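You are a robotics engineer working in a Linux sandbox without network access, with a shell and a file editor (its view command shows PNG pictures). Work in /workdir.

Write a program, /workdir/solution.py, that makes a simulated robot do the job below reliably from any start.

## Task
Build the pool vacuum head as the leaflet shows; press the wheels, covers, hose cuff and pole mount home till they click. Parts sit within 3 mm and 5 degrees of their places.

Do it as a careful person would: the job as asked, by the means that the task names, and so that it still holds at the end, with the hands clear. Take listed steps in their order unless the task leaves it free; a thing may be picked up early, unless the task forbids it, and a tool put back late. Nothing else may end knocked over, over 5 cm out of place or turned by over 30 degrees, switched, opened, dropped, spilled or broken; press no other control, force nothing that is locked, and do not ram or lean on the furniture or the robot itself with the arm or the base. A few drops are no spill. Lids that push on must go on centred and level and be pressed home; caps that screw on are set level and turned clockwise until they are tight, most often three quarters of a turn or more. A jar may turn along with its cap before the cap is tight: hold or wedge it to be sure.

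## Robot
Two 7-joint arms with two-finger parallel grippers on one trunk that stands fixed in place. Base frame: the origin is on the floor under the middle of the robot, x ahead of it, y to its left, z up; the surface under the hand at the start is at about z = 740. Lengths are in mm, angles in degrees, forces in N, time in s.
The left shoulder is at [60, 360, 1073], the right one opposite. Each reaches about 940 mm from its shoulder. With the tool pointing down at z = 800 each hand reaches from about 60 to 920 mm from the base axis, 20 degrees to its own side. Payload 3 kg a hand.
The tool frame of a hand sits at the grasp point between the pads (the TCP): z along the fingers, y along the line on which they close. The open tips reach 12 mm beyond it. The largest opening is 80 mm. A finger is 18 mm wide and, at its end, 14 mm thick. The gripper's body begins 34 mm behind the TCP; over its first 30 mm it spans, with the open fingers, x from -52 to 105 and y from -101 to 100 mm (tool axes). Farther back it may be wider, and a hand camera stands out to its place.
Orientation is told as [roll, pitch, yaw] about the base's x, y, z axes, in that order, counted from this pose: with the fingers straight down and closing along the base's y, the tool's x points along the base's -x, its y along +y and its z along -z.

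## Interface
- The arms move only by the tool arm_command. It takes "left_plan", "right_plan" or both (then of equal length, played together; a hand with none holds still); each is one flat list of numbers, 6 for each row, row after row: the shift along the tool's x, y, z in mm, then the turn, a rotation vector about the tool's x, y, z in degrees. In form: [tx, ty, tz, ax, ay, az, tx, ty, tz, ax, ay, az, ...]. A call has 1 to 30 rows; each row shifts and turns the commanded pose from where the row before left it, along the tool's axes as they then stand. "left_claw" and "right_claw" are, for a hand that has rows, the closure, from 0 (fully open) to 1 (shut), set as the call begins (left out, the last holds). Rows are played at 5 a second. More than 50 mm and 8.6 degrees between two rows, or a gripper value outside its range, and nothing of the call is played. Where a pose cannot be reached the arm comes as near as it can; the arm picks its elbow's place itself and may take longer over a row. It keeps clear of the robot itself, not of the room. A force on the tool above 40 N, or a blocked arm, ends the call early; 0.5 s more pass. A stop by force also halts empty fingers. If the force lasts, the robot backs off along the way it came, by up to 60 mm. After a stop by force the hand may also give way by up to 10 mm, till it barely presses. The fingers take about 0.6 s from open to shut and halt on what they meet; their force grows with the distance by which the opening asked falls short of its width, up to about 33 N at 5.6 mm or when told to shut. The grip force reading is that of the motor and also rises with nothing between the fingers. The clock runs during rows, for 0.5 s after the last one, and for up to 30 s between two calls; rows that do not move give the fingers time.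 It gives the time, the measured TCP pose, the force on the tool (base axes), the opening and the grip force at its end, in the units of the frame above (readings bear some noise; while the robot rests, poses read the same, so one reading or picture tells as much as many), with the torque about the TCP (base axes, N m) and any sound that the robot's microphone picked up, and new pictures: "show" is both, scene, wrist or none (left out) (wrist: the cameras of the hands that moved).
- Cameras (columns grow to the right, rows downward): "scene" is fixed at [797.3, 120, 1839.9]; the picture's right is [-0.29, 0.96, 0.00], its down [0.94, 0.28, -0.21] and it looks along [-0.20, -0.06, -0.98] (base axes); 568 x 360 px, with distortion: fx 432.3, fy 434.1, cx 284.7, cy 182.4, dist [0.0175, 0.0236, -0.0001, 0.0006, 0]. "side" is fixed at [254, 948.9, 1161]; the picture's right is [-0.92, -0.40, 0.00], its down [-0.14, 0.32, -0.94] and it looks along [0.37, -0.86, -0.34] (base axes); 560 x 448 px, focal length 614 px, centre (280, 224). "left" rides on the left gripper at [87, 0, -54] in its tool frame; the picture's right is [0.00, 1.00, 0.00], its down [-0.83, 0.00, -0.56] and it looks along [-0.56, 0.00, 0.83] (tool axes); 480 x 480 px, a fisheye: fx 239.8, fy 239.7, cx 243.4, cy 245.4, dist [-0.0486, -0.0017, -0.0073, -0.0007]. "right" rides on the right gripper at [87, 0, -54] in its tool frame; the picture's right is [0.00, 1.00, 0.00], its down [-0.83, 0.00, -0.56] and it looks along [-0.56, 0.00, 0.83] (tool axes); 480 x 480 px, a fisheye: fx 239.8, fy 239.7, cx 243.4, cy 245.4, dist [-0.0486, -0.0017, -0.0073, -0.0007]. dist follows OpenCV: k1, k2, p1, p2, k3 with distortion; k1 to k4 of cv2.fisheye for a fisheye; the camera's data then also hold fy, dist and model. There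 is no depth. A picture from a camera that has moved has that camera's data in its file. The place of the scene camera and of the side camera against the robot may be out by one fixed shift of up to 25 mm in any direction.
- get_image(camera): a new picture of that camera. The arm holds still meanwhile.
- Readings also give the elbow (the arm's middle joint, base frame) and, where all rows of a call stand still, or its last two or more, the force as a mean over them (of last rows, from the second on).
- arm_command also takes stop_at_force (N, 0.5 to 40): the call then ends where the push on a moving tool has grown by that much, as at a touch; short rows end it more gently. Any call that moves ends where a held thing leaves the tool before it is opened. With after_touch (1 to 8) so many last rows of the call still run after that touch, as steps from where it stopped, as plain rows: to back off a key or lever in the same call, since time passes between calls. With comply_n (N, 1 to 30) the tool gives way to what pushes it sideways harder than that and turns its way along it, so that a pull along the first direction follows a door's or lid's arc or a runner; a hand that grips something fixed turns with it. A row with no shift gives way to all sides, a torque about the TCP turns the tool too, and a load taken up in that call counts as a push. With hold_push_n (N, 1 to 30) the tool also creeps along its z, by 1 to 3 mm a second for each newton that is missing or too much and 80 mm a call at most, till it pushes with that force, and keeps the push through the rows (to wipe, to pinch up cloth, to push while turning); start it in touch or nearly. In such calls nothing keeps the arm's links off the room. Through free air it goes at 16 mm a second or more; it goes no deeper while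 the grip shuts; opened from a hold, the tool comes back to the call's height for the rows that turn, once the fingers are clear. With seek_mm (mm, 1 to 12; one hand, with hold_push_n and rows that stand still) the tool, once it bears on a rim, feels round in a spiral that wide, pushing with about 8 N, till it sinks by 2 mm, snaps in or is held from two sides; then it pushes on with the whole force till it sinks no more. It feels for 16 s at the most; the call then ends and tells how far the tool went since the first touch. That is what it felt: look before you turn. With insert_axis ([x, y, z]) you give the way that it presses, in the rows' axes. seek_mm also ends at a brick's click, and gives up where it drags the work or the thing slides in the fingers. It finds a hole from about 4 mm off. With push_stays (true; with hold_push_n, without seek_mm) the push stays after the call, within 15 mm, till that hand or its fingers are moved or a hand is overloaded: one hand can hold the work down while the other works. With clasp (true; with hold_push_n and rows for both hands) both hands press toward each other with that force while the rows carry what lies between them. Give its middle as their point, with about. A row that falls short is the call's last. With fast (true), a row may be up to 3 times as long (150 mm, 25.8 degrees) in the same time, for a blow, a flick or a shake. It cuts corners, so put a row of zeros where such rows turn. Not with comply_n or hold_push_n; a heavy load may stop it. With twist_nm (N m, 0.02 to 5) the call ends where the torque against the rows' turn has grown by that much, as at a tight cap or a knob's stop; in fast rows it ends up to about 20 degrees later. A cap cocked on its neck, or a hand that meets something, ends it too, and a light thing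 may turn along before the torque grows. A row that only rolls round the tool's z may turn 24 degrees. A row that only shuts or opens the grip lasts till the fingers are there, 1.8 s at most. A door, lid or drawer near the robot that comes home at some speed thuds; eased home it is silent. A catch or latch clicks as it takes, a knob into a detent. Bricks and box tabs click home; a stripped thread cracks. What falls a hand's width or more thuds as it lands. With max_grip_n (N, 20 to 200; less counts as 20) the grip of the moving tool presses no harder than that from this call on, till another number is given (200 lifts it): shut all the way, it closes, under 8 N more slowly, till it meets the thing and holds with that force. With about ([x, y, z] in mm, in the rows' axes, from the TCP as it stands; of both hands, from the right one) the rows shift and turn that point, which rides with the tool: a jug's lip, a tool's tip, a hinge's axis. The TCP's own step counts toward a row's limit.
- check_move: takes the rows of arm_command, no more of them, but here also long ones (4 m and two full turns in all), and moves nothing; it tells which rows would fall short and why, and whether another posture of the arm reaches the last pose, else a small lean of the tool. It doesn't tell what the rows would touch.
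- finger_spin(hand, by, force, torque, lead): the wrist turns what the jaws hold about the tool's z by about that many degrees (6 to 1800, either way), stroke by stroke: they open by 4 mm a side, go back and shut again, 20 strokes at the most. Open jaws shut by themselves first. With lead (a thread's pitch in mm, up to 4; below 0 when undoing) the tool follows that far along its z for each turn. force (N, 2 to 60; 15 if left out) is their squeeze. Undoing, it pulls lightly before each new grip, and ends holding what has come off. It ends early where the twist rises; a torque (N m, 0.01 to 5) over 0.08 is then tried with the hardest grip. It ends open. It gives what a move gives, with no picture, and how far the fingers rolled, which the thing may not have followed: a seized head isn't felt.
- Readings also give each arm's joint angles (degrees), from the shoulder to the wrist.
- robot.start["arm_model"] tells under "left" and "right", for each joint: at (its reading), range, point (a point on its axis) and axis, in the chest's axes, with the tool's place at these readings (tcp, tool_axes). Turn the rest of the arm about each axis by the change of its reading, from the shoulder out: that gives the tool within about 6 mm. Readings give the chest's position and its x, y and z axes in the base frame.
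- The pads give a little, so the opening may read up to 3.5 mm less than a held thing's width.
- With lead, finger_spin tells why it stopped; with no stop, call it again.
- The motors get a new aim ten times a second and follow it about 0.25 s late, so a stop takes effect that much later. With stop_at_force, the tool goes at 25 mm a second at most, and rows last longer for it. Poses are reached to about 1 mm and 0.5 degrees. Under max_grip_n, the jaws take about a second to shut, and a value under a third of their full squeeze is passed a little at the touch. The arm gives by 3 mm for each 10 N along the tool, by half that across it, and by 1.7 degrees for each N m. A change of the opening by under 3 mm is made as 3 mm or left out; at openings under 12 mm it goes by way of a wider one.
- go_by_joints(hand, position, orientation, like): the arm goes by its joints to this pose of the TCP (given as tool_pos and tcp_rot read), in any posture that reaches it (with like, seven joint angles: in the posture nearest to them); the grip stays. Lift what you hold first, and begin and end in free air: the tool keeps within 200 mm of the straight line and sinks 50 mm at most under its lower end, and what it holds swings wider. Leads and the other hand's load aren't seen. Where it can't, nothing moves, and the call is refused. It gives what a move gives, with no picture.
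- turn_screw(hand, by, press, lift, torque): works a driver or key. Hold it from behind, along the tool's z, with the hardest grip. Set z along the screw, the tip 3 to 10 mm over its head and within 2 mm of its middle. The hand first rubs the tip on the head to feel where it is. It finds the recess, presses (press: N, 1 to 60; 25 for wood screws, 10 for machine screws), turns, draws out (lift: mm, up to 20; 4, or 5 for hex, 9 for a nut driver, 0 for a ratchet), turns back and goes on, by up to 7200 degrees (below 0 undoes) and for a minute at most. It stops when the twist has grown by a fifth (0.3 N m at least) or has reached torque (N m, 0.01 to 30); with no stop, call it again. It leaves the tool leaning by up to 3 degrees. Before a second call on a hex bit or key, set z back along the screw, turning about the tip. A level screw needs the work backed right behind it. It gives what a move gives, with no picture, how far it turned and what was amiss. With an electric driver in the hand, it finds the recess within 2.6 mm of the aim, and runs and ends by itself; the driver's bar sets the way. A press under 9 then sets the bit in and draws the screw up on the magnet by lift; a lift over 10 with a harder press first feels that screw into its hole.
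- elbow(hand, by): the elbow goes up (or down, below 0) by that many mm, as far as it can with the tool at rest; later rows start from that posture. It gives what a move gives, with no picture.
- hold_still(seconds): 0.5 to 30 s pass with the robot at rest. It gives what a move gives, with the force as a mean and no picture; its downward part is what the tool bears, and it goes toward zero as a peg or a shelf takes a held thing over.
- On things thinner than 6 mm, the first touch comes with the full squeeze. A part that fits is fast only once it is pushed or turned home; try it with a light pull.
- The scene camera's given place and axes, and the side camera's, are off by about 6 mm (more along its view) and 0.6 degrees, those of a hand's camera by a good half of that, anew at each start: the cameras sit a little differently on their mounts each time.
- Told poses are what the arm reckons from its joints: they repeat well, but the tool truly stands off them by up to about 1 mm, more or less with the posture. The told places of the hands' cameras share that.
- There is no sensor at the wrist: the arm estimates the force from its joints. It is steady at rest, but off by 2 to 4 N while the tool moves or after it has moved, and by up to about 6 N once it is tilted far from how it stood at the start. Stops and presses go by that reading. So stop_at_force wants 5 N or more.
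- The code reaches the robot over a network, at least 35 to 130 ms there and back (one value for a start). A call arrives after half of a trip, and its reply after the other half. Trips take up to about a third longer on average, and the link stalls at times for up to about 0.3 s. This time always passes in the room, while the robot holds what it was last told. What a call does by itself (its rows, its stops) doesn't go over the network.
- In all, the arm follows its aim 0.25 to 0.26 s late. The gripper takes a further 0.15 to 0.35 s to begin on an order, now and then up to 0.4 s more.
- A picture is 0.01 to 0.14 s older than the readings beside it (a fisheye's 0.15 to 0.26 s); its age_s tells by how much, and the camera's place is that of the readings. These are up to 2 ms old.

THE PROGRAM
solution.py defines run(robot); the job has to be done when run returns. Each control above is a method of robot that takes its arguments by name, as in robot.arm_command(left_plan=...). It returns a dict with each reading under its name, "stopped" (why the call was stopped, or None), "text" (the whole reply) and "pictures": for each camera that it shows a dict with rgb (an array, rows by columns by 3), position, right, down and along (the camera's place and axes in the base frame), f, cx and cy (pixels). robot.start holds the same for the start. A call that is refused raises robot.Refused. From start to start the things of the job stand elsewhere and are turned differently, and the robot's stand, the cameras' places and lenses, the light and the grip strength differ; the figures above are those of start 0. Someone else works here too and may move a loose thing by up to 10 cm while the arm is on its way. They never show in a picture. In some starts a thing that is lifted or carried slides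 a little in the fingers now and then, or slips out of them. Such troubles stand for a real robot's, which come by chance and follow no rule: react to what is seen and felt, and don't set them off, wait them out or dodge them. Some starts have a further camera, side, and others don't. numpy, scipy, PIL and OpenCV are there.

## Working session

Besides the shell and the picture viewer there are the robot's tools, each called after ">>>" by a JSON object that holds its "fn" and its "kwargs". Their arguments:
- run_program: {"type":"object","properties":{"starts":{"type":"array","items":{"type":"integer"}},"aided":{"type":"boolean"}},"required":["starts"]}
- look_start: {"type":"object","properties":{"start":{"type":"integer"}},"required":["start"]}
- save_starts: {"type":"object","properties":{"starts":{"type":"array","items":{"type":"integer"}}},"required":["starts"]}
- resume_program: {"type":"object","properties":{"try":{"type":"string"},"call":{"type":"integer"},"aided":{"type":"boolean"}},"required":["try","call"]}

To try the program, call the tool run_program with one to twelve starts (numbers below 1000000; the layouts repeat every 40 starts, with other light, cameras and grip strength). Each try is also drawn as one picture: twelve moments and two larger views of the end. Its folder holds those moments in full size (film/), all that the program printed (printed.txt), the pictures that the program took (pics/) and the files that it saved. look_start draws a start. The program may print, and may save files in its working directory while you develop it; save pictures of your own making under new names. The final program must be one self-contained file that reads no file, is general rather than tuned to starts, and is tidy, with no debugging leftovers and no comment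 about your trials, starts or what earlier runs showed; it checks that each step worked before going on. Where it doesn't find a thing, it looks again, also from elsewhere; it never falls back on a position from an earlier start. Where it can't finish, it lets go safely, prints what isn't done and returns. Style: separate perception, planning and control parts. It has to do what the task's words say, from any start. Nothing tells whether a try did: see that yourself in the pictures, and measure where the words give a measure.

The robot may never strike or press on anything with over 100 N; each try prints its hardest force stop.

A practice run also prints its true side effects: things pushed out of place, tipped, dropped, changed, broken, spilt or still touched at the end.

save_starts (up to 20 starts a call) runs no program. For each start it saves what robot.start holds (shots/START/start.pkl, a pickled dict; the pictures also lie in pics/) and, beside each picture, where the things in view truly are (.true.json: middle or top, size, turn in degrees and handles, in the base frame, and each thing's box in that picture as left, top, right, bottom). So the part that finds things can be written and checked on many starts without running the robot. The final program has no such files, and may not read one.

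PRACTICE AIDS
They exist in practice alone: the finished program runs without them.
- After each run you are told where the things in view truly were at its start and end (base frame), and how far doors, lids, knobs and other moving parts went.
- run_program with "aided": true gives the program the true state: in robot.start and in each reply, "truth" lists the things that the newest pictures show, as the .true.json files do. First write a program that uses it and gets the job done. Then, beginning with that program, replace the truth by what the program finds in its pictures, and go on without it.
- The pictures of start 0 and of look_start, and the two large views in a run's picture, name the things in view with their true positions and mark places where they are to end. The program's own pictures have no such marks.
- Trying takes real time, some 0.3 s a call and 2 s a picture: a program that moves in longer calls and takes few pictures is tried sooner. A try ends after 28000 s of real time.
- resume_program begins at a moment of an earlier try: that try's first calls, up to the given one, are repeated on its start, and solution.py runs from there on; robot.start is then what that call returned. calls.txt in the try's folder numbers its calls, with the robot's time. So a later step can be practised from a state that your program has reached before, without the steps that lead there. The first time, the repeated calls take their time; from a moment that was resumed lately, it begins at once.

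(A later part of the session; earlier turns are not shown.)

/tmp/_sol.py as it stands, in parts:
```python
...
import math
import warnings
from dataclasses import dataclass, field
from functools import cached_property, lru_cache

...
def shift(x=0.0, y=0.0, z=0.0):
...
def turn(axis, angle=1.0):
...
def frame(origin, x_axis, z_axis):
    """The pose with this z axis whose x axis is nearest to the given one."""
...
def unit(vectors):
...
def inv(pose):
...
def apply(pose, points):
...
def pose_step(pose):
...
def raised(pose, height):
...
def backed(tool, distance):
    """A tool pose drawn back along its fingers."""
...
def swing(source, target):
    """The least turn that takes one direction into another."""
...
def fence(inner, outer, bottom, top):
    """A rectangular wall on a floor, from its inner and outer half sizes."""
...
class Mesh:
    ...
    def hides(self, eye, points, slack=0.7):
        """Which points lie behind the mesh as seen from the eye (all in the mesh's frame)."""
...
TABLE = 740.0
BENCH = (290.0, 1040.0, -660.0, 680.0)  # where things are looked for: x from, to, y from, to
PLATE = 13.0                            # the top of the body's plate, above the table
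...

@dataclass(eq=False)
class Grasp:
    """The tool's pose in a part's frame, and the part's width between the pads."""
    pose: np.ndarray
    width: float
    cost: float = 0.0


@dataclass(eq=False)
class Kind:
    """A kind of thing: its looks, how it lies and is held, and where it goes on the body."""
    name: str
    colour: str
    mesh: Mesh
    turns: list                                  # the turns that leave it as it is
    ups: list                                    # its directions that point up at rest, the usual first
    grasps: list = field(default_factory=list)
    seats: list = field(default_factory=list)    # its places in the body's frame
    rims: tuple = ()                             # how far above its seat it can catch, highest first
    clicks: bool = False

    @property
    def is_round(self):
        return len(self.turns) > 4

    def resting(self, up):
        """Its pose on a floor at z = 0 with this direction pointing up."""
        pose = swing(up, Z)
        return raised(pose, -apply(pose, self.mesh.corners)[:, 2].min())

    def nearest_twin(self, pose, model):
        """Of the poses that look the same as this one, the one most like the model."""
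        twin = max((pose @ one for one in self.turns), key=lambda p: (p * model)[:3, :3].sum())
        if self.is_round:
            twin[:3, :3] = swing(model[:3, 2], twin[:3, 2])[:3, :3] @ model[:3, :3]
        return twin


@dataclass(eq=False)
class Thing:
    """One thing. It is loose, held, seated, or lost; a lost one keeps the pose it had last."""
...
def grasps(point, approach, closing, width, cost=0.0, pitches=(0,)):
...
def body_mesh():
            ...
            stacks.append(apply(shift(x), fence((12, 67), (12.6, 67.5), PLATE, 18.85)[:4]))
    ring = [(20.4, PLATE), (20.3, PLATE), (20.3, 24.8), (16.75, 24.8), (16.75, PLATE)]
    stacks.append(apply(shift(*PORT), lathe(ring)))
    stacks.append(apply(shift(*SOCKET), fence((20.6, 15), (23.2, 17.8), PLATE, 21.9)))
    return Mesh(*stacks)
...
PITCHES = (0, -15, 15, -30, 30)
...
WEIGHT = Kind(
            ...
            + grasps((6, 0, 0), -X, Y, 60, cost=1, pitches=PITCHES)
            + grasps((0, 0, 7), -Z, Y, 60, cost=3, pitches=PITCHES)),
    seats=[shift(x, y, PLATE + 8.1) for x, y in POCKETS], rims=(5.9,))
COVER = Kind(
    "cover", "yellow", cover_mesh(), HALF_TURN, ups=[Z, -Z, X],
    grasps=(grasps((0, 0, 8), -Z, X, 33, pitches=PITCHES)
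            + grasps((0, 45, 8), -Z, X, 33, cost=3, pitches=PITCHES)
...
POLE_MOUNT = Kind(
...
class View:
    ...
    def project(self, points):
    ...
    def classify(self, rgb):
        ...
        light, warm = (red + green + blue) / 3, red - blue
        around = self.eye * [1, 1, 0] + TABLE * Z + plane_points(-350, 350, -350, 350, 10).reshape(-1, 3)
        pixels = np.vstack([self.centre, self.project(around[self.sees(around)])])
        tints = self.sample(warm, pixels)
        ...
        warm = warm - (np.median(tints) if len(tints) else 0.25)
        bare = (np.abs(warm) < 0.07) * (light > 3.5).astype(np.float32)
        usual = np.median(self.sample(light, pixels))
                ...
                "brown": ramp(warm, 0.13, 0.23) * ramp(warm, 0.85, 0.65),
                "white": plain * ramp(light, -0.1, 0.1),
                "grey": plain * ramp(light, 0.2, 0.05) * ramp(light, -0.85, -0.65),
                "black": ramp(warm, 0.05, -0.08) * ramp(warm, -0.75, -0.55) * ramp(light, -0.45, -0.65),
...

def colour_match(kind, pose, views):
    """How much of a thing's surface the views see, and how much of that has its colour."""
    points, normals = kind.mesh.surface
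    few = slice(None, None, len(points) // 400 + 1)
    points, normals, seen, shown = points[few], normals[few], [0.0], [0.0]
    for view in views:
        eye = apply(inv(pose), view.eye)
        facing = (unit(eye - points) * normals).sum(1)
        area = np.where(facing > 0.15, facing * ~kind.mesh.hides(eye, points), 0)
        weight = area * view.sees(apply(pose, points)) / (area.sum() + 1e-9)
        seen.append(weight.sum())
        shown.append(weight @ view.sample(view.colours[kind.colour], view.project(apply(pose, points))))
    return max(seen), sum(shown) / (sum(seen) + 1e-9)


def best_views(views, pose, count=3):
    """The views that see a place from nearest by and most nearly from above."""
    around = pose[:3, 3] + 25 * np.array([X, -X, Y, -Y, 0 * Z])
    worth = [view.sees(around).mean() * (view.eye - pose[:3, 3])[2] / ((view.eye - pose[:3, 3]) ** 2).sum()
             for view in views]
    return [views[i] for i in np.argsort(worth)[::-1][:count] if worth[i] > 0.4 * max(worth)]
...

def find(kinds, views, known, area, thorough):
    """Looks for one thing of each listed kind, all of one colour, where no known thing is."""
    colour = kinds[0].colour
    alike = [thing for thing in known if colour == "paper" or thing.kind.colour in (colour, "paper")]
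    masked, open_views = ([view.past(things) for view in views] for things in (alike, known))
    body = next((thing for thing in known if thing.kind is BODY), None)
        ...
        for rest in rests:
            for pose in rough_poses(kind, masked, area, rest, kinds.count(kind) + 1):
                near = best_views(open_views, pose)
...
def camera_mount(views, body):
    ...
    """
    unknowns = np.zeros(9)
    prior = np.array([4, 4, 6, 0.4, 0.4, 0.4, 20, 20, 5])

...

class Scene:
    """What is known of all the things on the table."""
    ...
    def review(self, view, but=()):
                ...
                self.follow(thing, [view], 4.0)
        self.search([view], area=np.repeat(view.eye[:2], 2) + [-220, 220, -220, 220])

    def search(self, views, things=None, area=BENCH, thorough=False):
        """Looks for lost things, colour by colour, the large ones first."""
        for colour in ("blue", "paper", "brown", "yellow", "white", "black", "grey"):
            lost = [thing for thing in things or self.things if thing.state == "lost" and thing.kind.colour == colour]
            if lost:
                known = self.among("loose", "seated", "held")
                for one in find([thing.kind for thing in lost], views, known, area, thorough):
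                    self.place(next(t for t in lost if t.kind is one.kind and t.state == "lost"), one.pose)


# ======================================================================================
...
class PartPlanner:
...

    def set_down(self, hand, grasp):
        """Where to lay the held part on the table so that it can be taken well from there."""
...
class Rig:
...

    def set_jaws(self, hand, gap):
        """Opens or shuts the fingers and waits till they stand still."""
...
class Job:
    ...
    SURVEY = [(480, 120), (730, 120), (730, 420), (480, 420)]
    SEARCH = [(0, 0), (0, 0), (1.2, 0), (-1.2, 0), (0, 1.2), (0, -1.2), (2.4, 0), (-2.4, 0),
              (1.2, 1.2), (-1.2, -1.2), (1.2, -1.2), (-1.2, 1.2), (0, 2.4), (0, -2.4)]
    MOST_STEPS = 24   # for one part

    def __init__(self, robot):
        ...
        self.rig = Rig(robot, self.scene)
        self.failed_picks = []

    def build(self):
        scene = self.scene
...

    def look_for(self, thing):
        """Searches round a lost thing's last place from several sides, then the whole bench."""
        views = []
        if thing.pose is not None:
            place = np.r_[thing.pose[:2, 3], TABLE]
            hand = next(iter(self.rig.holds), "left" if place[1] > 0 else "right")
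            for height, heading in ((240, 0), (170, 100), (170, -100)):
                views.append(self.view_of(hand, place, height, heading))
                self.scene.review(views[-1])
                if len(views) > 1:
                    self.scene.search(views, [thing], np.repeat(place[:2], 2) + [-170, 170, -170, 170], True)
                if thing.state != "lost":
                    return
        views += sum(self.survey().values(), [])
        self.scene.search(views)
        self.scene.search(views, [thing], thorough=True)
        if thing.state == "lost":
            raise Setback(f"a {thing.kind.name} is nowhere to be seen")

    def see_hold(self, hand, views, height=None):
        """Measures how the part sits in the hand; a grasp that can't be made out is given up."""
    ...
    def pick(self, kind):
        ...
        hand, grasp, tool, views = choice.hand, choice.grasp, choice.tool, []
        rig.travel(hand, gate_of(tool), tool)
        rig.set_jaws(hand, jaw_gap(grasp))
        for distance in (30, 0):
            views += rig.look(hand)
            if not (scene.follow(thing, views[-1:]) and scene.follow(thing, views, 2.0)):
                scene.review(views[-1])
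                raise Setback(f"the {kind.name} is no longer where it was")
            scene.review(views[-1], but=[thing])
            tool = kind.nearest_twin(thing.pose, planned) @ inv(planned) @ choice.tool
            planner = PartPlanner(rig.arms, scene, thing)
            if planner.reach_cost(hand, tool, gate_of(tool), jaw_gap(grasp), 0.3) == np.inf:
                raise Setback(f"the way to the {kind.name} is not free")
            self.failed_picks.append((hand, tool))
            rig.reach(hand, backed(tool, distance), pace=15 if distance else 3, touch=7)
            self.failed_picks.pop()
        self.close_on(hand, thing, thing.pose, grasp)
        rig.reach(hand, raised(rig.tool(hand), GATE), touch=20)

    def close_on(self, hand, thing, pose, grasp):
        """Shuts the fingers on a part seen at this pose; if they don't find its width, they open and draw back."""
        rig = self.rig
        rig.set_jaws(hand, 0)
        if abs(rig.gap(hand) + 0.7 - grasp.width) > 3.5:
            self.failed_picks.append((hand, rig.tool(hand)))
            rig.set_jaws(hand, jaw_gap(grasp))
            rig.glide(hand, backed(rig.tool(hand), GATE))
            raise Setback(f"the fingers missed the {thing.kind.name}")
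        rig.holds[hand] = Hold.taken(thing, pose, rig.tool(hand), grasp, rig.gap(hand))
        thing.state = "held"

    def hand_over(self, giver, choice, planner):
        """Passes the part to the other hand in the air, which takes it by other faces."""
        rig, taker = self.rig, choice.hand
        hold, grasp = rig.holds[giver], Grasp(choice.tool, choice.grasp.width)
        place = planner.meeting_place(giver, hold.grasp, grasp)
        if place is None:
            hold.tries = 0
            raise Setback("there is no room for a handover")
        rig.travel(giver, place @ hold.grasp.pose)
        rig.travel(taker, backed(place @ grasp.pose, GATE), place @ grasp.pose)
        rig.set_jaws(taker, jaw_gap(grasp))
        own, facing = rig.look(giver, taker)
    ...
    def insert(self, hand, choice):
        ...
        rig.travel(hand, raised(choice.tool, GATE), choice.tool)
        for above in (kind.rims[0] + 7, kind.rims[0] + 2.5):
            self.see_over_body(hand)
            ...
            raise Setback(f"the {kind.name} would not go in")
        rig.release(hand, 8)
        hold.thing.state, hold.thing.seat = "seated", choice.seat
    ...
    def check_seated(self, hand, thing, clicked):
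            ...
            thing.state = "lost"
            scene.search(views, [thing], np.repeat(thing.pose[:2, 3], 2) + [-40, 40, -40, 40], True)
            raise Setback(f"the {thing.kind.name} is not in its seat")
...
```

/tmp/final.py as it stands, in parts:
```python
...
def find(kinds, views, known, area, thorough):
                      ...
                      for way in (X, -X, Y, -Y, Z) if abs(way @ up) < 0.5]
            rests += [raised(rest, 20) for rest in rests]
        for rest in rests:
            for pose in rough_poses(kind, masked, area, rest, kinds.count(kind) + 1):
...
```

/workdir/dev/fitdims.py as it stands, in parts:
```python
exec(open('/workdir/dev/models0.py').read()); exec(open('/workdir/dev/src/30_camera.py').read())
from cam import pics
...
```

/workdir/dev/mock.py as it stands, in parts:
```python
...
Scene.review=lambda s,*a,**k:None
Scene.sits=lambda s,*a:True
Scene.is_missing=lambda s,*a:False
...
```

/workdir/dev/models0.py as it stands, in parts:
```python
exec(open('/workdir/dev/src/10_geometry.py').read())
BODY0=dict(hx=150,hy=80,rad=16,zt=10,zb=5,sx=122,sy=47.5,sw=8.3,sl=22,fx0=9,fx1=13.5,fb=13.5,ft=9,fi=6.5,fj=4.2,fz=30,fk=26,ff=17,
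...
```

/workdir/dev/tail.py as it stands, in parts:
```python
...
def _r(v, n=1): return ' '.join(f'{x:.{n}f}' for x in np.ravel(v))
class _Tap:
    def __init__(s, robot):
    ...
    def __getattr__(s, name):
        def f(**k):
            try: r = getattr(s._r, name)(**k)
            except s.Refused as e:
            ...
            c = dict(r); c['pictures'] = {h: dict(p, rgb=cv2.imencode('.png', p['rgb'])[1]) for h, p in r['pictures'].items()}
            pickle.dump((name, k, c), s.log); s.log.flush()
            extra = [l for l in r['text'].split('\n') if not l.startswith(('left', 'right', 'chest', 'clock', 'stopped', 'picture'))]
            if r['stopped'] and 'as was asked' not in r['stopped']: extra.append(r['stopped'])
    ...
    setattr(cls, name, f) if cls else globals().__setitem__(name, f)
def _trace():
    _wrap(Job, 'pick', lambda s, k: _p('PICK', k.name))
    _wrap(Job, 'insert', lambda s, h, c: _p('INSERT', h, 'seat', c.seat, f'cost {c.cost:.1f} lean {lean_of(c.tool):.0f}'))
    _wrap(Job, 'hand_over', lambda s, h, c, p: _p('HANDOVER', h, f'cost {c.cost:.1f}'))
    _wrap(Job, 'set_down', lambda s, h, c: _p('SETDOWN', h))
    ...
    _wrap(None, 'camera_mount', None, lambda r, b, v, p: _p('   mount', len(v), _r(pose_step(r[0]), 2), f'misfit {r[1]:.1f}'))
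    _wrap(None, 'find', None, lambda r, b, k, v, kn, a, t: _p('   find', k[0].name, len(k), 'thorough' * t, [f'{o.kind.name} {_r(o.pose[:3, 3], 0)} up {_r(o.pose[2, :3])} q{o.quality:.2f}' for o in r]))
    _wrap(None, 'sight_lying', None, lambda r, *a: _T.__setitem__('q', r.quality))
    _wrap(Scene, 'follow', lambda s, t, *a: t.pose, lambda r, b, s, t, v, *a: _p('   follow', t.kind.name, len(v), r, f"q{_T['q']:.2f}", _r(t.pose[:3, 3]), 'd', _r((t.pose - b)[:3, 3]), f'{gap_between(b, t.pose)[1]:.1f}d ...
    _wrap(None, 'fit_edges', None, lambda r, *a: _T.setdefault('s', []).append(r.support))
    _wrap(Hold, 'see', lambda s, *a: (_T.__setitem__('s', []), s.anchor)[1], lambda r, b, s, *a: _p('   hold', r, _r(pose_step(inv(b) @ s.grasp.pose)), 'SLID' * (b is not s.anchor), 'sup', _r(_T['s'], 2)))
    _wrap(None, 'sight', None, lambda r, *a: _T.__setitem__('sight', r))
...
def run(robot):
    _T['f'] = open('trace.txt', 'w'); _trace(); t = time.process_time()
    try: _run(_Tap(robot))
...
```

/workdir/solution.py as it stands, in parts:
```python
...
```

```bash
cd /workdir/dev; cat > ed.py <<'EOF'
def sub(path, old, new, count=1):
    s=open(path).read(); assert s.count(old)>=1, (path, old); open(path,'w').write(s.replace(old,new,count))
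def between(path, a, b, new):
    s=open(path).read(); i=s.index(a); j=s.index(b,i) if b else len(s); open(path,'w').write(s[:i]+new+s[j:])
G,M,C,F,P,K,J=[f'/workdir/dev/src/{n}.py' for n in ('10_geometry','20_models','30_camera','32_find','40_planning','50_control','60_job')]
EOF
python - <<'EOF'
from ed import *
sub(G,"import warnings\n","import warnings\nfrom contextlib import contextmanager, suppress\n")
between(M,"FORKS =","OTHER =",'''FORKS = [(x, y) for x in (-122.0, 122.0) for y in (-46.0, 46.0)]
POCKETS = [(x, y) for x in (-68.0, 68.0) for y in (-33.7, 33.7)]
PORT, SOCKET = (0.0, -26.0), (0.0, 44.0)
''')
sub(M,"BENCH = (290.0,","BENCH = (260.0,")
sub(M,"fence((20.6, 15), (23.2, 17.8), PLATE, 21.9)","fence((20.45, 13.6), (23.1, 16.25), PLATE, 21.9)")
sub(M,"ring = [(20.4, PLATE), (20.3, PLATE), (20.3, 24.8), (16.75, 24.8), (16.75, PLATE)]","ring = [(20.3, PLATE), (20.2, PLATE), (20.2, 24.8), (16.7, 24.8), (16.7, PLATE)]")
sub(M,'''    @property
    def is_round(self):''','''    @property
    def family(self):
        """Kinds of one family can't be told apart safely by colour alone."""
        return "plain" if self.colour in ("white", "grey", "black") else self.colour

    @property
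    def is_round(self):''')
sub(M,'''            + grasps((0, 0, 7), -Z, Y, 60, cost=3, pitches=PITCHES)),''','''            + grasps((0, 0, 7), -Z, Y, 60, cost=3, pitches=PITCHES)
            + [one for y in (0, 22) for approach, closing, width in ((Z, X, 18), (X, Z, 16))
               for one in grasps(14 * approach + y * Y, -approach, closing, width, 6 + y / 20, PITCHES)]
            + grasps(14 * Z, -Z, Y, 60, cost=8) + grasps(14 * X, -X, Y, 60, cost=8)
            + grasps(29 * Y, -Y, X, 18, cost=6, pitches=PITCHES)),''')

between(C,"        bare = (np.abs(warm)","        plain =",'''        bare = cv2.erode((np.abs(warm) < 0.07) * (light > 3.5).astype(np.float32), np.ones((5, 5)))
        usual = np.median(self.sample(light, pixels)[(self.sample(bare, pixels) > 0.5) | (bare.max() == 0)])
        bare *= light > usual - 0.45
        light = light - ((cv2.GaussianBlur(light * bare, (0, 0), 30) + 0.02 * usual)
                         / (cv2.GaussianBlur(bare, (0, 0), 30) + 0.02))
''')
sub(C,'''self.sample(light, pixels)[(self.sample(bare, pixels) > 0.5) | (bare.max() == 0)])''','''np.r_[light.mean(), self.sample(light, pixels)[self.sample(bare, pixels) > 0.5]])''')
sub(C,'plain * ramp(light, -0.1, 0.1)','plain * ramp(light, -0.22, 0.0)')
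sub(C,'plain * ramp(light, 0.2, 0.05) * ramp(light, -0.85, -0.65)','plain * ramp(light, 0.35, 0.15) * ramp(light, -0.85, -0.65)')

between(F,"def colour_match","def best_views",'''def colour_match(kind, pose, views):
    """How much of a thing's surface the views see, and how much of that has its colour.

    Faces that look sideways lie in the shade and count less.
    """
    points, normals = kind.mesh.surface
    few = slice(None, None, len(points) // 400 + 1)
    points, normals, seen, shown = points[few], normals[few], [0.0], [0.0]
    lit = 0.3 + np.maximum(normals @ pose[2, :3], 0)
    for view in views:
        eye = apply(inv(pose), view.eye)
        facing = (unit(eye - points) * normals).sum(1)
        area = np.where(facing > 0.15, lit * facing * ~kind.mesh.hides(eye, points), 0)
        weight = area * view.sees(apply(pose, points)) / (area.sum() + 1e-9)
        seen.append(weight.sum())
        shown.append(weight @ view.sample(view.colours[kind.colour], view.project(apply(pose, points))))
    return max(seen), sum(shown) / (sum(seen) + 1e-9)


''')
between(F,"def find(","    masked, open_views",'''def find(kinds, views, known, area, thorough):
    """Looks for one thing of each listed kind, all of one family, where no known thing is."""
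    family = kinds[0].family
    alike = [thing for thing in known if family == "paper" or thing.kind.family in (family, "paper")]
''')
sub(F,"rest, kinds.count(kind) + 1)","rest, len(kinds) + 1)")
sub(F,'''    unknowns = np.zeros(9)
''','''    body, unknowns = frame((*body[:2, 3], TABLE), body[:3, 0], Z), np.zeros(9)
''')
between(F,"@dataclass\nclass Hold","class Scene",'''@dataclass
class Hold:
    """A part in a hand: its grasp as last seen, and as the pads took it or it last slid to."""
    thing: Thing
    grasp: Grasp
    anchor: np.ndarray
    tries: int = 3   # how often more the part is taken onward in this grasp before it is laid down

    SLIDES = [(0, 0, 0), (7, 0, 0), (-7, 0, 0), (0, 7, 0), (0, -7, 0), (0, 0, 14), (0, 0, -14),
              (14, 0, 0), (-14, 0, 0), (0, -14, 0), (0, 0, 30), (0, 0, -30)]  # x, z and pitch

    @classmethod
    def taken(cls, thing, pose, tool, grasp, gap):
        """The hold on a part that lay at this pose when the fingers shut on it."""
        if thing.kind is WEIGHT and grasp.width < 20 and (gap < 16.6) != (grasp.width < 17):
            grasp = Grasp(turn(Y, 90) @ grasp.pose, 34 - grasp.width)  # it lay on its other face
            pose = pose @ turn(Y, -90)
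        hold = cls(thing, grasp, grasp.pose)
        hold.anchor = hold.squared(inv(thing.kind.nearest_twin(pose, tool @ inv(grasp.pose))) @ tool)
        hold.grasp = Grasp(hold.anchor, grasp.width)
        return hold

    def squared(self, grip):
        """The pads centre and square a part; only its place in their plane is left to chance."""
        closing = self.anchor[:3, 1]
        if self.thing.kind is POLE_MOUNT:
            closing = unit(grip[:3, 1] * [1, 1, 0])
        square = swing(grip[:3, 1], closing) @ grip
        square[:3, 3] = grip[:3, 3] - closing * (closing @ grip[:3, 3])
        return square

    def see(self, tool, views, height=None):
        """Fits the part in the fingers and tells whether it is there; height is its felt z, if any."""
        kind, pose = self.thing.kind, tool @ inv(self.anchor)
        twist = np.r_[0, 0, 0, np.abs(self.anchor[2, :3])] * (kind is POLE_MOUNT)
        firm = 2.5 * twist + [0.6, 0.4, 0.6, 0.25, 0.7, 0.25]
        loose = 5 * twist + [4, 0.4, 4, 0.25, 7, 0.25]
        if height is not None:
            pose, firm[[0, 2, 4]] = raised(pose, height - pose[2, 3]), (2.0, 0.3, 1.5)
        best = fit_edges(kind.mesh, pose, views, firm, 5, tool)
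        stayed = best.support
        for x, z, pitch in self.SLIDES:
            slid = Fit(tool @ shift(x, 0, z) @ turn(Y, pitch) @ inv(self.anchor))
            for spread, reach in ((loose, 22), (np.minimum(loose, 2), 6)):
                slid = fit_edges(kind.mesh, tool @ inv(self.squared(inv(slid.pose) @ tool)), views, spread, reach, tool)
            if slid.support > max(stayed + 0.07, best.support):
                best = slid
            if best.support == stayed > 0.46 or best.support > 0.7:
                break
        self.grasp = Grasp(inv(kind.nearest_twin(best.pose, pose)) @ tool, self.grasp.width)
        self.thing.pose = tool @ inv(self.grasp.pose)
        if best.support > stayed or height is not None:
            self.anchor = self.squared(self.grasp.pose)
        return best.support > 0.3


''')
between(F,"    def search(self",None,'''    def search(self, views, things=None, area=BENCH, thorough=False):
        """Looks for lost things, family by family, the large ones first."""
        area = np.clip(area, np.repeat(BENCH[::2], 2), np.repeat(BENCH[1::2], 2))
        for family in ("blue", "paper", "brown", "yellow", "plain"):
            lost = [thing for thing in things or self.things if thing.state == "lost" and thing.kind.family == family]
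            if lost:
                known = self.among("loose", "seated", "held")
                for one in find([thing.kind for thing in lost], views, known, area, thorough):
                    self.place(next(t for t in lost if t.kind is one.kind and t.state == "lost"), one.pose)
''')

sub(K,'''    def set_jaws(''','''    @contextmanager
    def way_back(self, hand):
        """If the steps within are set back, the hand returns in a straight line to where they began."""
        start = self.tool(hand)
        try:
            yield
        except Setback:
            self.glide(hand, start, touch=20)
            raise

    def seek(self, hand):
        """Feels round in a spiral, pressing straight down, till the held part sinks into an opening."""
        self.call(self.robot.arm_command, hold_push_n=9, seek_mm=4, insert_axis=(-self.tool(hand)[2, :3]).tolist(),
                  **{f"{hand}_plan": self.STILL * 3})

    def set_jaws(''')

between(J,"    SEARCH =","    MOST_STEPS","")
sub(J,"        self.failed_picks = []\n","        self.failed_picks = []\n        self.headings = itertools.count(0, 137)\n")
between(J,"    def look_for(","    def see_hold",'''    def look_for(self, thing):
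        """Searches round a lost thing's last place from several sides, then the whole bench."""
        views = []
        if thing.pose is not None:
            place = np.r_[np.clip(thing.pose[:2, 3], (380, -560), (850, 560)), TABLE]
            hand = next(iter(self.rig.holds), "left" if place[1] > 0 else "right")
            for height in (230, 170, 170):
                with suppress(Setback):
                    views.append(self.view_of(hand, place, height, next(self.headings) % 240 - 120))
                    self.scene.review(views[-1], but=[thing])
                if len(views) > 1:
                    self.scene.search(views, [thing], around(place, 200), thorough=True)
                if thing.state != "lost":
                    return
        views += sum(self.survey().values(), [])
        self.scene.search(views, thorough=True)
        if thing.state == "lost":
            raise Setback(f"a {thing.kind.name} is nowhere to be seen")

''')
sub(F,'''        self.search([view], area=np.repeat(view.eye[:2], 2) + [-220, 220, -220, 220])''','''        self.search([view], [thing for thing in self.things if thing not in but], around(view.eye, 220))''')
sub(F,'''def colour_match(''','''def around(place, half):
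    """A square area of the bench: x from, to, y from, to."""
    return np.repeat(place[:2], 2) + half * np.array([-1, 1, -1, 1])


def colour_match(''')
sub(C,'''        around = self.eye''','''        table = self.eye''')
sub(C,'''self.project(around[self.sees(around)])''','''self.project(table[self.sees(table)])''')
sub(J,"np.repeat(thing.pose[:2, 3], 2) + [-40, 40, -40, 40], True)","around(thing.pose[:3, 3], 40), thorough=True)")
between(J,"        rig.set_jaws(hand, jaw_gap(grasp))\n        for distance","    def set_down",'''        rig.set_jaws(hand, jaw_gap(grasp))
        with rig.way_back(hand):
            for distance in (30, 0):
                views += rig.look(hand)
                if not (scene.follow(thing, views[-1:]) and scene.follow(thing, views, 2.0)):
                    scene.review(views[-1])
                    raise Setback(f"the {kind.name} is no longer where it was")
                scene.review(views[-1], but=[thing])
                tool = kind.nearest_twin(thing.pose, planned) @ inv(planned) @ choice.tool
                planner = PartPlanner(rig.arms, scene, thing)
                if planner.reach_cost(hand, tool, gate_of(tool), jaw_gap(grasp), 0.3) == np.inf:
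                    raise Setback(f"the way to the {kind.name} is not free")
                rig.reach(hand, backed(tool, distance), pace=15 if distance else 3, touch=7)
            self.close_on(hand, thing, thing.pose, grasp)
        self.failed_picks.pop()
        rig.reach(hand, raised(rig.tool(hand), GATE), touch=20)

    def close_on(self, hand, thing, pose, grasp):
        """Shuts the fingers on a part seen at this pose; if they don't find its width, they open again."""
        rig = self.rig
        rig.set_jaws(hand, 0)
        if abs(rig.gap(hand) + 0.7 - grasp.width) > 3.5:
            rig.set_jaws(hand, jaw_gap(grasp))
            raise Setback(f"the fingers missed the {thing.kind.name}")
        rig.holds[hand] = Hold.taken(thing, pose, rig.tool(hand), grasp, rig.gap(hand))
        thing.state = "held"

    def hand_over(self, giver, choice, planner):
        """Passes the part to the other hand in the air, which takes it by other faces."""
        rig, taker = self.rig, choice.hand
        hold, grasp = rig.holds[giver], Grasp(choice.tool, choice.grasp.width)
        place = planner.meeting_place(giver, hold.grasp, grasp)
        if place is None:
            hold.tries = 0
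            raise Setback("there is no room for a handover")
        rig.travel(giver, place @ hold.grasp.pose)
        rig.travel(taker, backed(place @ grasp.pose, GATE), place @ grasp.pose)
        rig.set_jaws(taker, jaw_gap(grasp))
        with rig.way_back(taker):
            self.see_hold(giver, rig.look(giver))
            if room_between(hold.grasp, grasp) < 1:
                raise Setback(f"the {hold.thing.kind.name} has slid in the fingers")
            rig.reach(taker, backed(hold.thing.pose @ grasp.pose, 28), touch=7)
            seen = fit_edges(hold.thing.kind.mesh, hold.thing.pose, rig.look(giver, taker), [2.0] * 6, 10)
            pose = hold.thing.kind.nearest_twin(seen.pose, hold.thing.pose)
            rig.reach(taker, pose @ grasp.pose, pace=4, touch=7)
            self.close_on(taker, hold.thing, pose, grasp)
            rig.release(giver, PLAY)
            rig.reach(giver, backed(rig.tool(giver), GATE))

''')
sub(J,"        rig.travel(hand, gate_of(tool), tool)\n","        self.failed_picks.append((hand, tool))\n        rig.travel(hand, gate_of(tool), tool)\n")
between(J,"        for above in (kind.rims[0] + 7","        rig.release(hand, 8)",'''        with rig.way_back(hand):
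            for above in (kind.rims[0] + 7, kind.rims[0] + 2.5):
                self.see_over_body(hand)
                planner = PartPlanner(rig.arms, scene, hold.thing)
                if planner.seat_cost(hand, home(), hold.grasp, -0.5) == np.inf:
                    raise Setback(f"the {kind.name} can't be brought to its seat as it is")
                rig.reach(hand, raised(home(), above), pace=12, touch=7)
            for attempt in range(4):
                rig.glide(hand, raised(home(), height()), raised(home(), -3), pace=1.0, touch=6)
                if attempt and height() > 0.6 * kind.rims[-1]:
                    rig.seek(hand)
                if kind.clicks and height() < 0.6 * kind.rims[-1]:
                    self.press(hand, raised(rig.tool(hand), -height()), clicks)
                if rig.clicks > clicks or height() < (1.0 if kind.clicks else 2.0):
                    break
                rim = min(kind.rims, key=lambda rim: abs(rim - height()))
                error = height() - rim
                rig.glide(hand, raised(rig.tool(hand), max(-error, 0) + 3.5), pace=3)
                self.see_over_body(hand, hold.thing.pose[2, 3] - error if abs(error) < 3.5 else None)
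            else:
                hold.tries = 0
                raise Setback(f"the {kind.name} would not go in")
''')

T='/workdir/dev/tail.py'
sub(T,"pickle.dump((name, k, c), s.log)","pickle.dump((name, k, c, state), s.log)")
sub(T,"""            try: r = getattr(s._r, name)(**k)""","""            job = _T['job']; state = dict(things=[(t.kind.name, t.state, None if t.pose is None else t.pose.copy(), t.seat) for t in job.scene.things], mounts=dict(job.rig.mounts), holds={h: (o.grasp.pose, o.anchor) for h, o in job.rig.holds.items()})
            try: r = getattr(s._r, name)(**k)""")
sub(T,"def _trace():\n","def _trace():\n    _wrap(Job, '__init__', lambda s, r: _T.__setitem__('job', s))\n    _wrap(Rig, 'seek', None, lambda r, b, s, h: _p('   seek', s.readings['stopped'], 'part in body', _r((inv(s.scene.body.pose) @ s.holds[h].thing.pose)[:3, 3])))\n")
sub(T,"'SLID' * (b is not s.anchor), 'sup', _r(_T['s'], 2))","'SLID' * (b is not s.anchor), 'sup', _r(_T['s'][::2], 2))")
EOF
cat > t6.py <<'EOF'
from lib import *
R=Run('010_start1'); 
for ns in ((254,),(254,256),(254,256,258)):
    sc=R.scene(252); t=sc.among('lost')[0]; t0=time.time(); sc.search([R.view(n) for n in ns],[t],around(t.pose[:3,3],200),len(ns)>1); print(t.state,pose_step(t.pose).round(1),time.time()-t0)
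R=Run('010_start2')
for n,h in ((470,'left'),(476,'left'),(489,'right'),(414,'right'),(270,'right'),(103,'left'),(446,'right')):
    sc=R.scene(n-1); t=sc.among('held')[0]; g,a=R.states[n-1]['holds'][h]; H=Hold(t,Grasp(g,20),a); H.anchor=a=H.squared(a); v=R.view(n,h); t0=time.time()
    print(n,H.see(v.tool,[v]),pose_step(inv(a)@H.grasp.pose).round(1),pose_step(inv(a)@R.states[n]['holds'][h][0]).round(1),round(time.time()-t0,1))
EOF
python t6.py; ls *.py
```

```text
lost [ 5.865e+02  1.010e+02  7.500e+02 -0.000e+00 -3.000e-01 -7.830e+01] 0.36444687843322754
loose [589.5 112.7 762.   80.7 -70.2  63.9] 3.434884786605835
loose [589.9 111.2 758.7  70.6 -66.7  72.5] 4.0951457023620605
470 True [-9.6 -0.5  1.2 -0.7  0.2 -0.1] [-10.6  -0.1   4.4   7.1  10.   -1.7] 0.5
476 True [ 2.7 -0.1 -2.7 -3.1 -8.6 -0.5] [ 2.9 -0.1 -2.7 -2.8 -8.5 -0.5] 0.6
489 True [ 2.1 -0.1  3.9  1.6 -0.  -0.2] [ 2.1 -0.1  3.9  1.5 -0.1 -0.2] 1.1
414 True [  0.4   0.5 -10.5  -0.1  -0.3  -0.1] [  0.4   0.5 -10.5  -0.3  -0.3  -0.1] 0.1
270 True [-0.1  0.4  0.   0.1 -0.4 -0.3] [-0.2  0.7  0.2  0.1 -0.5 -1. ] 0.0
103 True [-1.  -0.8 -3.   0.1  0.   0. ] [-0.9 -0.9 -3.1  0.4  0.   0.3] 0.0
446 True [-3.1  0.2  1.5  0.1  0.  -0. ] [-3.1  0.2  1.5  0.2  0.  -0. ] 0.1
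cam.py
dev_survey.py
ed.py
exp3.py
explib.py
fitdims.py
head.py
head2.py
kin0.py
lib.py
mock.py
models0.py
mont.py
refine_body.py
replay.py
summ.py
summ2.py
t.py
t1.py
t2.py
t3.py
t4.py
t5.py
t6.py
tail.py
```

```bash
cd /workdir/dev; cat > chaos.py <<'EOF'

# ---- development stress test: lets parts fall on purpose ----
_insert = Job.insert
_drops = {}
def _chaos_insert(s, hand, choice):
    rng = _T.setdefault('rng', np.random.default_rng(int(abs(s.scene.body.pose[0, 3]) * 1000)))
    thing = s.rig.holds[hand].thing
    if _drops.get(thing, 0) < (1 if len(thing.kind.seats) > 2 else 2) and rng.random() < 0.85:
        _drops[thing] = _drops.get(thing, 0) + 1
        at = choice.tool[:3, 3] + [*rng.normal(0, 22, 2), GATE + rng.uniform(0, 30)]
        tool = turn(np.r_[rng.normal(0, 8, 2), rng.normal(0, 20)]) @ choice.tool; tool[:3, 3] = at
        s.rig.travel(hand, tool); s.rig.release(hand, 25)
        thing.state, thing.pose[2, 3] = 'lost', TABLE + 10
        raise Setback('CHAOS drop of ' + thing.kind.name)
    return _insert(s, hand, choice)
Job.insert = _chaos_insert
def _chaos_build(s):
    if not s.persist(s.take_stock, lambda: s.scene.among('loose')[2:], 3): return
    for count in range(12):
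        if not s.persist(s.advance, lambda: len(s.scene.among('seated')) > count, 16):
            kind = next(k for k in LEAFLET_ORDER if s.scene.free_seats(k)); _p('CHAOS GIVE UP', kind.name); print('GIVE UP', kind.name)
            if s.rig.holds: return
            t = next(t for t in s.scene.among('lost', 'loose') if t.kind is kind); t.seat = s.scene.free_seats(kind)[0]; t.state = 'seated'
Job.build = _chaos_build
EOF
cat > build.sh <<'EOF'
#!/bin/sh
cd /workdir/dev; cat src/*.py > /tmp/final.py
if [ "$1" = final ]; then cp /tmp/final.py ../solution.py; elif [ "$1" = chaos ]; then cat /tmp/final.py tail.py chaos.py > ../solution.py; else cat /tmp/final.py tail.py > ../solution.py; fi
cd ..; python -c "import solution" && wc -l solution.py; rm -rf __pycache__
EOF
python - <<'EOF'
from ed import *
T='/workdir/dev/tail.py'
sub(T,"            extra = [","            if r.get('truth'): _T['truth'] = r['truth']\n            extra = [")
sub(T,"q{o.quality:.2f}' for o in r]","q{o.quality:.2f}{_e(o.kind, o.pose)}' for o in r]")
sub(T,"""f'{gap_between(b, t.pose)[1]:.1f}deg'))""","""f'{gap_between(b, t.pose)[1]:.1f}deg', _e(t.kind, t.pose)))""")
sub(T,"class _Tap:","""def _e(kind, pose):
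    tr = _T.get('truth') or []; tr = tr['things'] if isinstance(tr, dict) else tr
    c = [t for t in tr if t['name'] == {'weight': 'ballast weight', 'cover': 'weight cover'}.get(kind.name, kind.name)]
    if not c or not kind.seats: return ''
    t = min(c, key=lambda t: np.linalg.norm(pose[:3, 3] - t['centre']))
    return f" err {_r(pose[:3, 3] - t['centre'], 0)} tilt {t.get('tilt')}"
class _Tap:""")
sub(T,"    _T['f'] = open('trace.txt', 'w')","    global print\n    _T['f'] = open('trace.txt', 'w'); _pr = print; print = lambda *a, **k: None if str(a[0]).startswith('Setback') else _pr(*a, **k)")
sub(F,"            rests += [raised(rest, 20) for rest in rests]\n","            rests += [raised(rest, height) for rest in rests for height in (PLATE, 2 * PLATE)]\n")
sub('/workdir/dev/mock.py',"Scene.sits=","Rig.seek=lambda s,h:None\nScene.sits=")
EOF
python mock.py 5; ./build.sh chaos
```

```text
5 59s 304 96  wheL0R>1 wheL0R>1 wheR0L>1 wheL15R>1 weiR0>1 weiR0>1 weiR0>1 weiL0>1 covL0>0 covR0LR>0 hosR4L>1 polL14R>1
The vacuum head is built.
1873 solution.py
```

>>> {"fn": "run_program", "kwargs": {"starts": [5,46,7,20,9,39], "aided": true}}

```text
start 5: the program ran to its end; ended at 4449 s after 2026 calls; force stops 0; side effects: vac wheel on the floor; picture: runs/013_start5/film.png
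truly, at the start (base frame, mm): vacuum head body middle [604.0, 12.0, 755.0], turned -90.0 degrees; ballast weight middle [648.0, -203.0, 748.0], turned -112.0 degrees; ballast weight middle [466.0, 50.0, 748.0], turned -149.0 degrees; ballast weight middle [770.0, -179.0, 748.0], turned -85.0 degrees; ballast weight middle [675.0, -516.0, 748.0], turned 149.0 degrees; wheel middle [410.0, 193.0, 754.0], turned 62.0 degrees; wheel middle [734.0, 245.0, 754.0], turned 171.0 degrees; wheel middle [749.0, 88.0, 754.0], turned -97.0 degrees; wheel middle [448.0, 268.0, 754.0], turned 33.0 degrees; weight cover middle [409.0, -260.0, 750.0], turned 110.0 degrees; weight cover middle [774.0, -304.0, 750.0], turned -3.0 degrees; hose cuff middle [748.0, -73.0, 761.0], turned -126.0 degrees; pole mount middle [852.0, 342.0, 754.0], turned -54.0 degrees; wheel holder middle [590.0, 255.0, 758.0], turned -90.0 degrees; leaflet middle [931.0, -106.0, 873.0], turned -92.0 degrees
truly, at the end (base frame, mm): vacuum head body middle [606.0, 16.0, 755.0], turned -89.0 degrees; ballast weight middle [574.0, -53.0, 761.0], turned -89.0 degrees; ballast weight middle [639.0, 84.0, 761.0], turned 91.0 degrees; ballast weight middle [571.0, 83.0, 761.0], turned 91.0 degrees; ballast weight middle [640.0, -51.0, 761.0], turned 91.0 degrees; wheel middle [654.0, -105.0, 763.0], turned -89.0 degrees; wheel middle [-116.0, -491.0, 22.0], turned 129.0 degrees; wheel middle [650.0, 139.0, 763.0], turned -90.0 degrees; wheel middle [558.0, 137.0, 763.0], turned -89.0 degrees; weight cover middle [605.0, 84.0, 763.0], turned -89.0 degrees; weight cover middle [599.0, -34.0, 770.0], turned 98.0 degrees; hose cuff middle [748.0, -73.0, 761.0], turned -126.0 degrees; pole mount middle [852.0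, 342.0, 754.0], turned -54.0 degrees
GIVE UP wheel
GIVE UP cover
GIVE UP hose cuff
GIVE UP pole mount
The vacuum head is built.

start 46: the program ran to its end; ended at 1690 s after 634 calls; force stops 0; side effects: none; picture: runs/013_start46/film.png
truly, at the start (base frame, mm): vacuum head body middle [724.0, 101.0, 755.0], turned -99.0 degrees; ballast weight middle [564.0, -5.0, 748.0], turned -15.0 degrees; ballast weight middle [824.0, -137.0, 748.0], turned -104.0 degrees; ballast weight middle [482.0, 40.0, 748.0], turned 82.0 degrees; ballast weight middle [574.0, -83.0, 748.0], turned -102.0 degrees; wheel middle [525.0, 169.0, 754.0], turned 162.0 degrees; wheel middle [496.0, 441.0, 754.0], turned 149.0 degrees; wheel middle [440.0, 240.0, 754.0], turned 165.0 degrees; wheel middle [913.0, 339.0, 754.0], turned -128.0 degrees; weight cover middle [683.0, -223.0, 750.0], turned -66.0 degrees; weight cover middle [770.0, -393.0, 750.0], turned -143.0 degrees; hose cuff middle [922.0, 434.0, 761.0], turned -171.0 degrees; pole mount middle [739.0, 421.0, 754.0], turned -18.0 degrees; wheel holder middle [640.0, 355.0, 758.0], turned -90.0 degrees
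truly, at the end (base frame, mm): vacuum head body middle [724.0, 101.0, 755.0], turned -100.0 degrees; ballast weight middle [562.0, -4.0, 748.0], turned -11.0 degrees; ballast weight middle [746.0, 29.0, 761.0], turned -100.0 degrees; ballast weight middle [726.0, 143.0, 762.0], turned 170.0 degrees; ballast weight middle [581.0, -21.0, 749.0], turned 38.0 degrees; wheel middle [699.0, 229.0, 763.0], turned -99.0 degrees; wheel middle [749.0, -27.0, 763.0], turned -99.0 degrees; wheel middle [790.0, 214.0, 763.0], turned 80.0 degrees; wheel middle [561.0, 49.0, 755.0], turned 46.0 degrees; weight cover middle [733.0, 197.0, 772.0], turned -100.0 degrees; weight cover middle [673.0, 15.0, 772.0], turned -102.0 degrees; hose cuff middle [480.0, 0.0, 760.0], turned -25.0 degrees; pole mount middle [739.0, 421.0, 754.0], turned -18.0 degrees
GIVE UP wheel
GIVE UP weight
GIVE UP weight
GIVE UP weight
GIVE UP cover
GIVE UP cover
GIVE UP hose cuff
Not fitted: 1 x hose cuff, 1 x pole mount.

start 7: the program ran to its end; ended at 3974 s after 1567 calls; force stops 0; side effects: vac wheel on the floor; vac wheel is still touched; picture: runs/013_start7/film.png
truly, at the start (base frame, mm): vacuum head body middle [597.0, 14.0, 755.0], turned -87.0 degrees; ballast weight middle [381.0, -222.0, 748.0], turned -47.0 degrees; ballast weight middle [463.0, -14.0, 748.0], turned -155.0 degrees; ballast weight middle [753.0, 4.0, 748.0], turned 67.0 degrees; ballast weight middle [768.0, -138.0, 748.0], turned 66.0 degrees; wheel middle [747.0, 82.0, 754.0], turned -45.0 degrees; wheel middle [460.0, 369.0, 754.0], turned -163.0 degrees; wheel middle [742.0, 172.0, 754.0], turned -108.0 degrees; wheel middle [581.0, 443.0, 754.0], turned 117.0 degrees; weight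 cover middle [564.0, -240.0, 750.0], turned 66.0 degrees; weight cover middle [528.0, -338.0, 750.0], turned 73.0 degrees; hose cuff middle [444.0, 184.0, 761.0], turned 166.0 degrees; pole mount middle [823.0, 319.0, 754.0], turned -34.0 degrees; wheel holder middle [590.0, 305.0, 758.0], turned -90.0 degrees
truly, at the end (base frame, mm): vacuum head body middle [596.0, 14.0, 755.0], turned -87.0 degrees; ballast weight middle [560.0, 80.0, 761.0], turned 93.0 degrees; ballast weight middle [634.0, -52.0, 761.0], turned 93.0 degrees; ballast weight middle [627.0, 83.0, 761.0], turned 93.0 degrees; ballast weight middle [567.0, -56.0, 761.0], turned -87.0 degrees; wheel middle [180.0, -87.0, 748.0], turned 90.0 degrees; wheel middle [557.0, -110.0, 763.0], turned 93.0 degrees; wheel middle [636.0, 138.0, 763.0], turned -87.0 degrees; wheel middle [2983.0, 1556.0, 22.0], turned 106.0 degrees; weight cover middle [379.0, 21.0, 750.0], turned 90.0 degrees; weight cover middle [582.0, -28.0, 770.0], turned 93.0 degrees; hose cuff middle [444.0, 184.0, 761.0], turned 166.0 degrees; pole mount middle [823.0, 319.0, 754.0], turned -34.0 degrees; wheel holder middle [590.0, 305.0, 758.0], turned -90.0 degrees
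GIVE UP wheel
GIVE UP wheel
GIVE UP cover
Not fitted: 2 x cover, 1 x hose cuff, 1 x pole mount.

start 20: the program ran to its end; ended at 2461 s after 1118 calls; force stops 0; side effects: none; picture: runs/013_start20/film.png
truly, at the start (base frame, mm): vacuum head body middle [642.0, 176.0, 755.0], turned -90.0 degrees; ballast weight middle [711.0, -151.0, 748.0], turned 39.0 degrees; ballast weight middle [505.0, 21.0, 748.0], turned -106.0 degrees; ballast weight middle [702.0, -44.0, 748.0], turned -102.0 degrees; ballast weight middle [530.0, 172.0, 748.0], turned -9.0 degrees; wheel middle [701.0, 547.0, 754.0], turned -34.0 degrees; wheel middle [638.0, 375.0, 768.0], turned -176.0 degrees; wheel middle [513.0, 524.0, 754.0], turned 163.0 degrees; wheel middle [428.0, 252.0, 754.0], turned 30.0 degrees; weight cover middle [737.0, -231.0, 750.0], turned -86.0 degrees; weight cover middle [771.0, -353.0, 750.0], turned -76.0 degrees; hose cuff middle [775.0, 217.0, 761.0], turned -179.0 degrees; pole mount middle [826.0, 435.0, 754.0], turned -47.0 degrees; wheel holder middle [637.0, 411.0, 758.0], turned -89.0 degrees
truly, at the end (base frame, mm): vacuum head body middle [645.0, 177.0, 755.0], turned -90.0 degrees; ballast weight middle [612.0, 109.0, 761.0], turned -91.0 degrees; ballast weight middle [679.0, 109.0, 761.0], turned -90.0 degrees; ballast weight middle [680.0, 246.0, 761.0], turned 90.0 degrees; ballast weight middle [612.0, 246.0, 761.0], turned -90.0 degrees; wheel middle [691.0, 55.0, 763.0], turned -90.0 degrees; wheel middle [692.0, 299.0, 763.0], turned 90.0 degrees; wheel middle [743.0, 15.0, 755.0], turned -101.0 degrees; wheel middle [599.0, 56.0, 763.0], turned 90.0 degrees; weight cover middle [538.0, 189.0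, 764.0], turned 0.0 degrees; weight cover middle [666.0, 218.0, 766.0], turned 90.0 degrees; hose cuff middle [614.0, 147.0, 780.0], turned -20.0 degrees; pole mount middle [826.0, 435.0, 754.0], turned -47.0 degrees; wheel holder middle [636.0, 411.0, 758.0], turned -89.0 degrees
GIVE UP wheel
GIVE UP cover
GIVE UP cover
GIVE UP hose cuff
GIVE UP pole mount
The vacuum head is built.

start 9: the program ran to its end; ended at 2382 s after 1035 calls; force stops 0; side effects: none; picture: runs/013_start9/film.png
truly, at the start (base frame, mm): vacuum head body middle [431.0, 166.0, 755.0], turned -178.0 degrees; ballast weight middle [634.0, 102.0, 748.0], turned -168.0 degrees; ballast weight middle [726.0, 62.0, 748.0], turned -57.0 degrees; ballast weight middle [730.0, 149.0, 748.0], turned 79.0 degrees; ballast weight middle [645.0, -88.0, 748.0], turned -16.0 degrees; wheel middle [770.0, 378.0, 754.0], turned -38.0 degrees; wheel middle [578.0, 536.0, 754.0], turned -3.0 degrees; wheel middle [668.0, 283.0, 754.0], turned 140.0 degrees; wheel middle [739.0, 242.0, 754.0], turned -151.0 degrees; weight cover middle [483.0, -30.0, 750.0], turned -165.0 degrees; weight cover middle [494.0, -226.0, 750.0], turned 66.0 degrees; hose cuff middle [431.0, 391.0, 761.0], turned 176.0 degrees; pole mount middle [740.0, 483.0, 754.0], turned -164.0 degrees; wheel holder middle [590.0, 405.0, 758.0], turned -90.0 degrees; leaflet middle [907.0, 111.0, 873.0], turned -94.0 degrees
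truly, at the end (base frame, mm): vacuum head body middle [431.0, 167.0, 755.0], turned -179.0 degrees; ballast weight middle [500.0, 134.0, 761.0], turned -178.0 degrees; ballast weight middle [362.0, 199.0, 761.0], turned 1.0 degrees; ballast weight middle [468.0, 191.0, 761.0], turned 8.0 degrees; ballast weight middle [364.0, 132.0, 761.0], turned 1.0 degrees; wheel middle [554.0, 123.0, 763.0], turned -179.0 degrees; wheel middle [310.0, 118.0, 763.0], turned -179.0 degrees; wheel middle [552.0, 215.0, 763.0], turned -179.0 degrees; wheel middle [308.0, 210.0, 763.0], turned 1.0 degrees; weight cover middle [479.0, -61.0, 750.0], turned 90.0 degrees; weight cover middle [427.0, 164.0, 781.0], turned -162.0 degrees; hose cuff middle [431.0, 391.0, 761.0], turned 176.0 degrees; pole mount middle [740.0, 483.0, 754.0], turned -164.0 degrees; wheel holder middle [590.0, 405.0, 758.0], turned -90.0 degrees
GIVE UP weight
GIVE UP cover
GIVE UP cover
Not fitted: 1 x cover, 1 x hose cuff, 1 x pole mount.

start 39: the program ran to its end; ended at 1878 s after 758 calls; force stops 0; side effects: none; picture: runs/013_start39/film.png
truly, at the start (base frame, mm): vacuum head body middle [614.0, 3.0, 755.0], turned -89.0 degrees; ballast weight middle [635.0, -273.0, 748.0], turned 65.0 degrees; ballast weight middle [743.0, -150.0, 748.0], turned -163.0 degrees; ballast weight middle [694.0, -216.0, 748.0], turned 174.0 degrees; ballast weight middle [738.0, -32.0, 748.0], turned 24.0 degrees; wheel middle [487.0, 206.0, 754.0], turned 121.0 degrees; wheel middle [628.0, 254.0, 768.0], turned -59.0 degrees; wheel middle [451.0, 43.0, 754.0], turned -169.0 degrees; wheel middle [365.0, 235.0, 754.0], turned 15.0 degrees; weight cover middle [429.0, -110.0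, 750.0], turned -173.0 degrees; weight cover middle [557.0, -437.0, 750.0], turned 49.0 degrees; hose cuff middle [789.0, 282.0, 761.0], turned 117.0 degrees; pole mount middle [572.0, 426.0, 754.0], turned 80.0 degrees; wheel holder middle [632.0, 239.0, 758.0], turned -85.0 degrees; leaflet middle [907.0, -150.0, 873.0], turned -87.0 degrees
truly, at the end (base frame, mm): vacuum head body middle [612.0, 2.0, 755.0], turned -90.0 degrees; ballast weight middle [647.0, -66.0, 761.0], turned -90.0 degrees; ballast weight middle [578.0, 69.0, 761.0], turned -90.0 degrees; ballast weight middle [579.0, -66.0, 761.0], turned 90.0 degrees; ballast weight middle [646.0, 70.0, 761.0], turned -90.0 degrees; wheel middle [566.0, 124.0, 763.0], turned 91.0 degrees; wheel middle [658.0, 124.0, 763.0], turned 90.0 degrees; wheel middle [567.0, -120.0, 763.0], turned 91.0 degrees; wheel middle [659.0, -120.0, 763.0], turned -89.0 degrees; weight cover middle [381.0, 0.0, 750.0], turned -120.0 degrees; weight cover middle [581.0, -49.0, 770.0], turned 97.0 degrees; hose cuff middle [789.0, 282.0, 761.0], turned 117.0 degrees; pole mount middle [572.0, 426.0, 754.0], turned 80.0 degrees
GIVE UP cover
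Not fitted: 2 x cover, 1 x hose cuff, 1 x pole mount.
```

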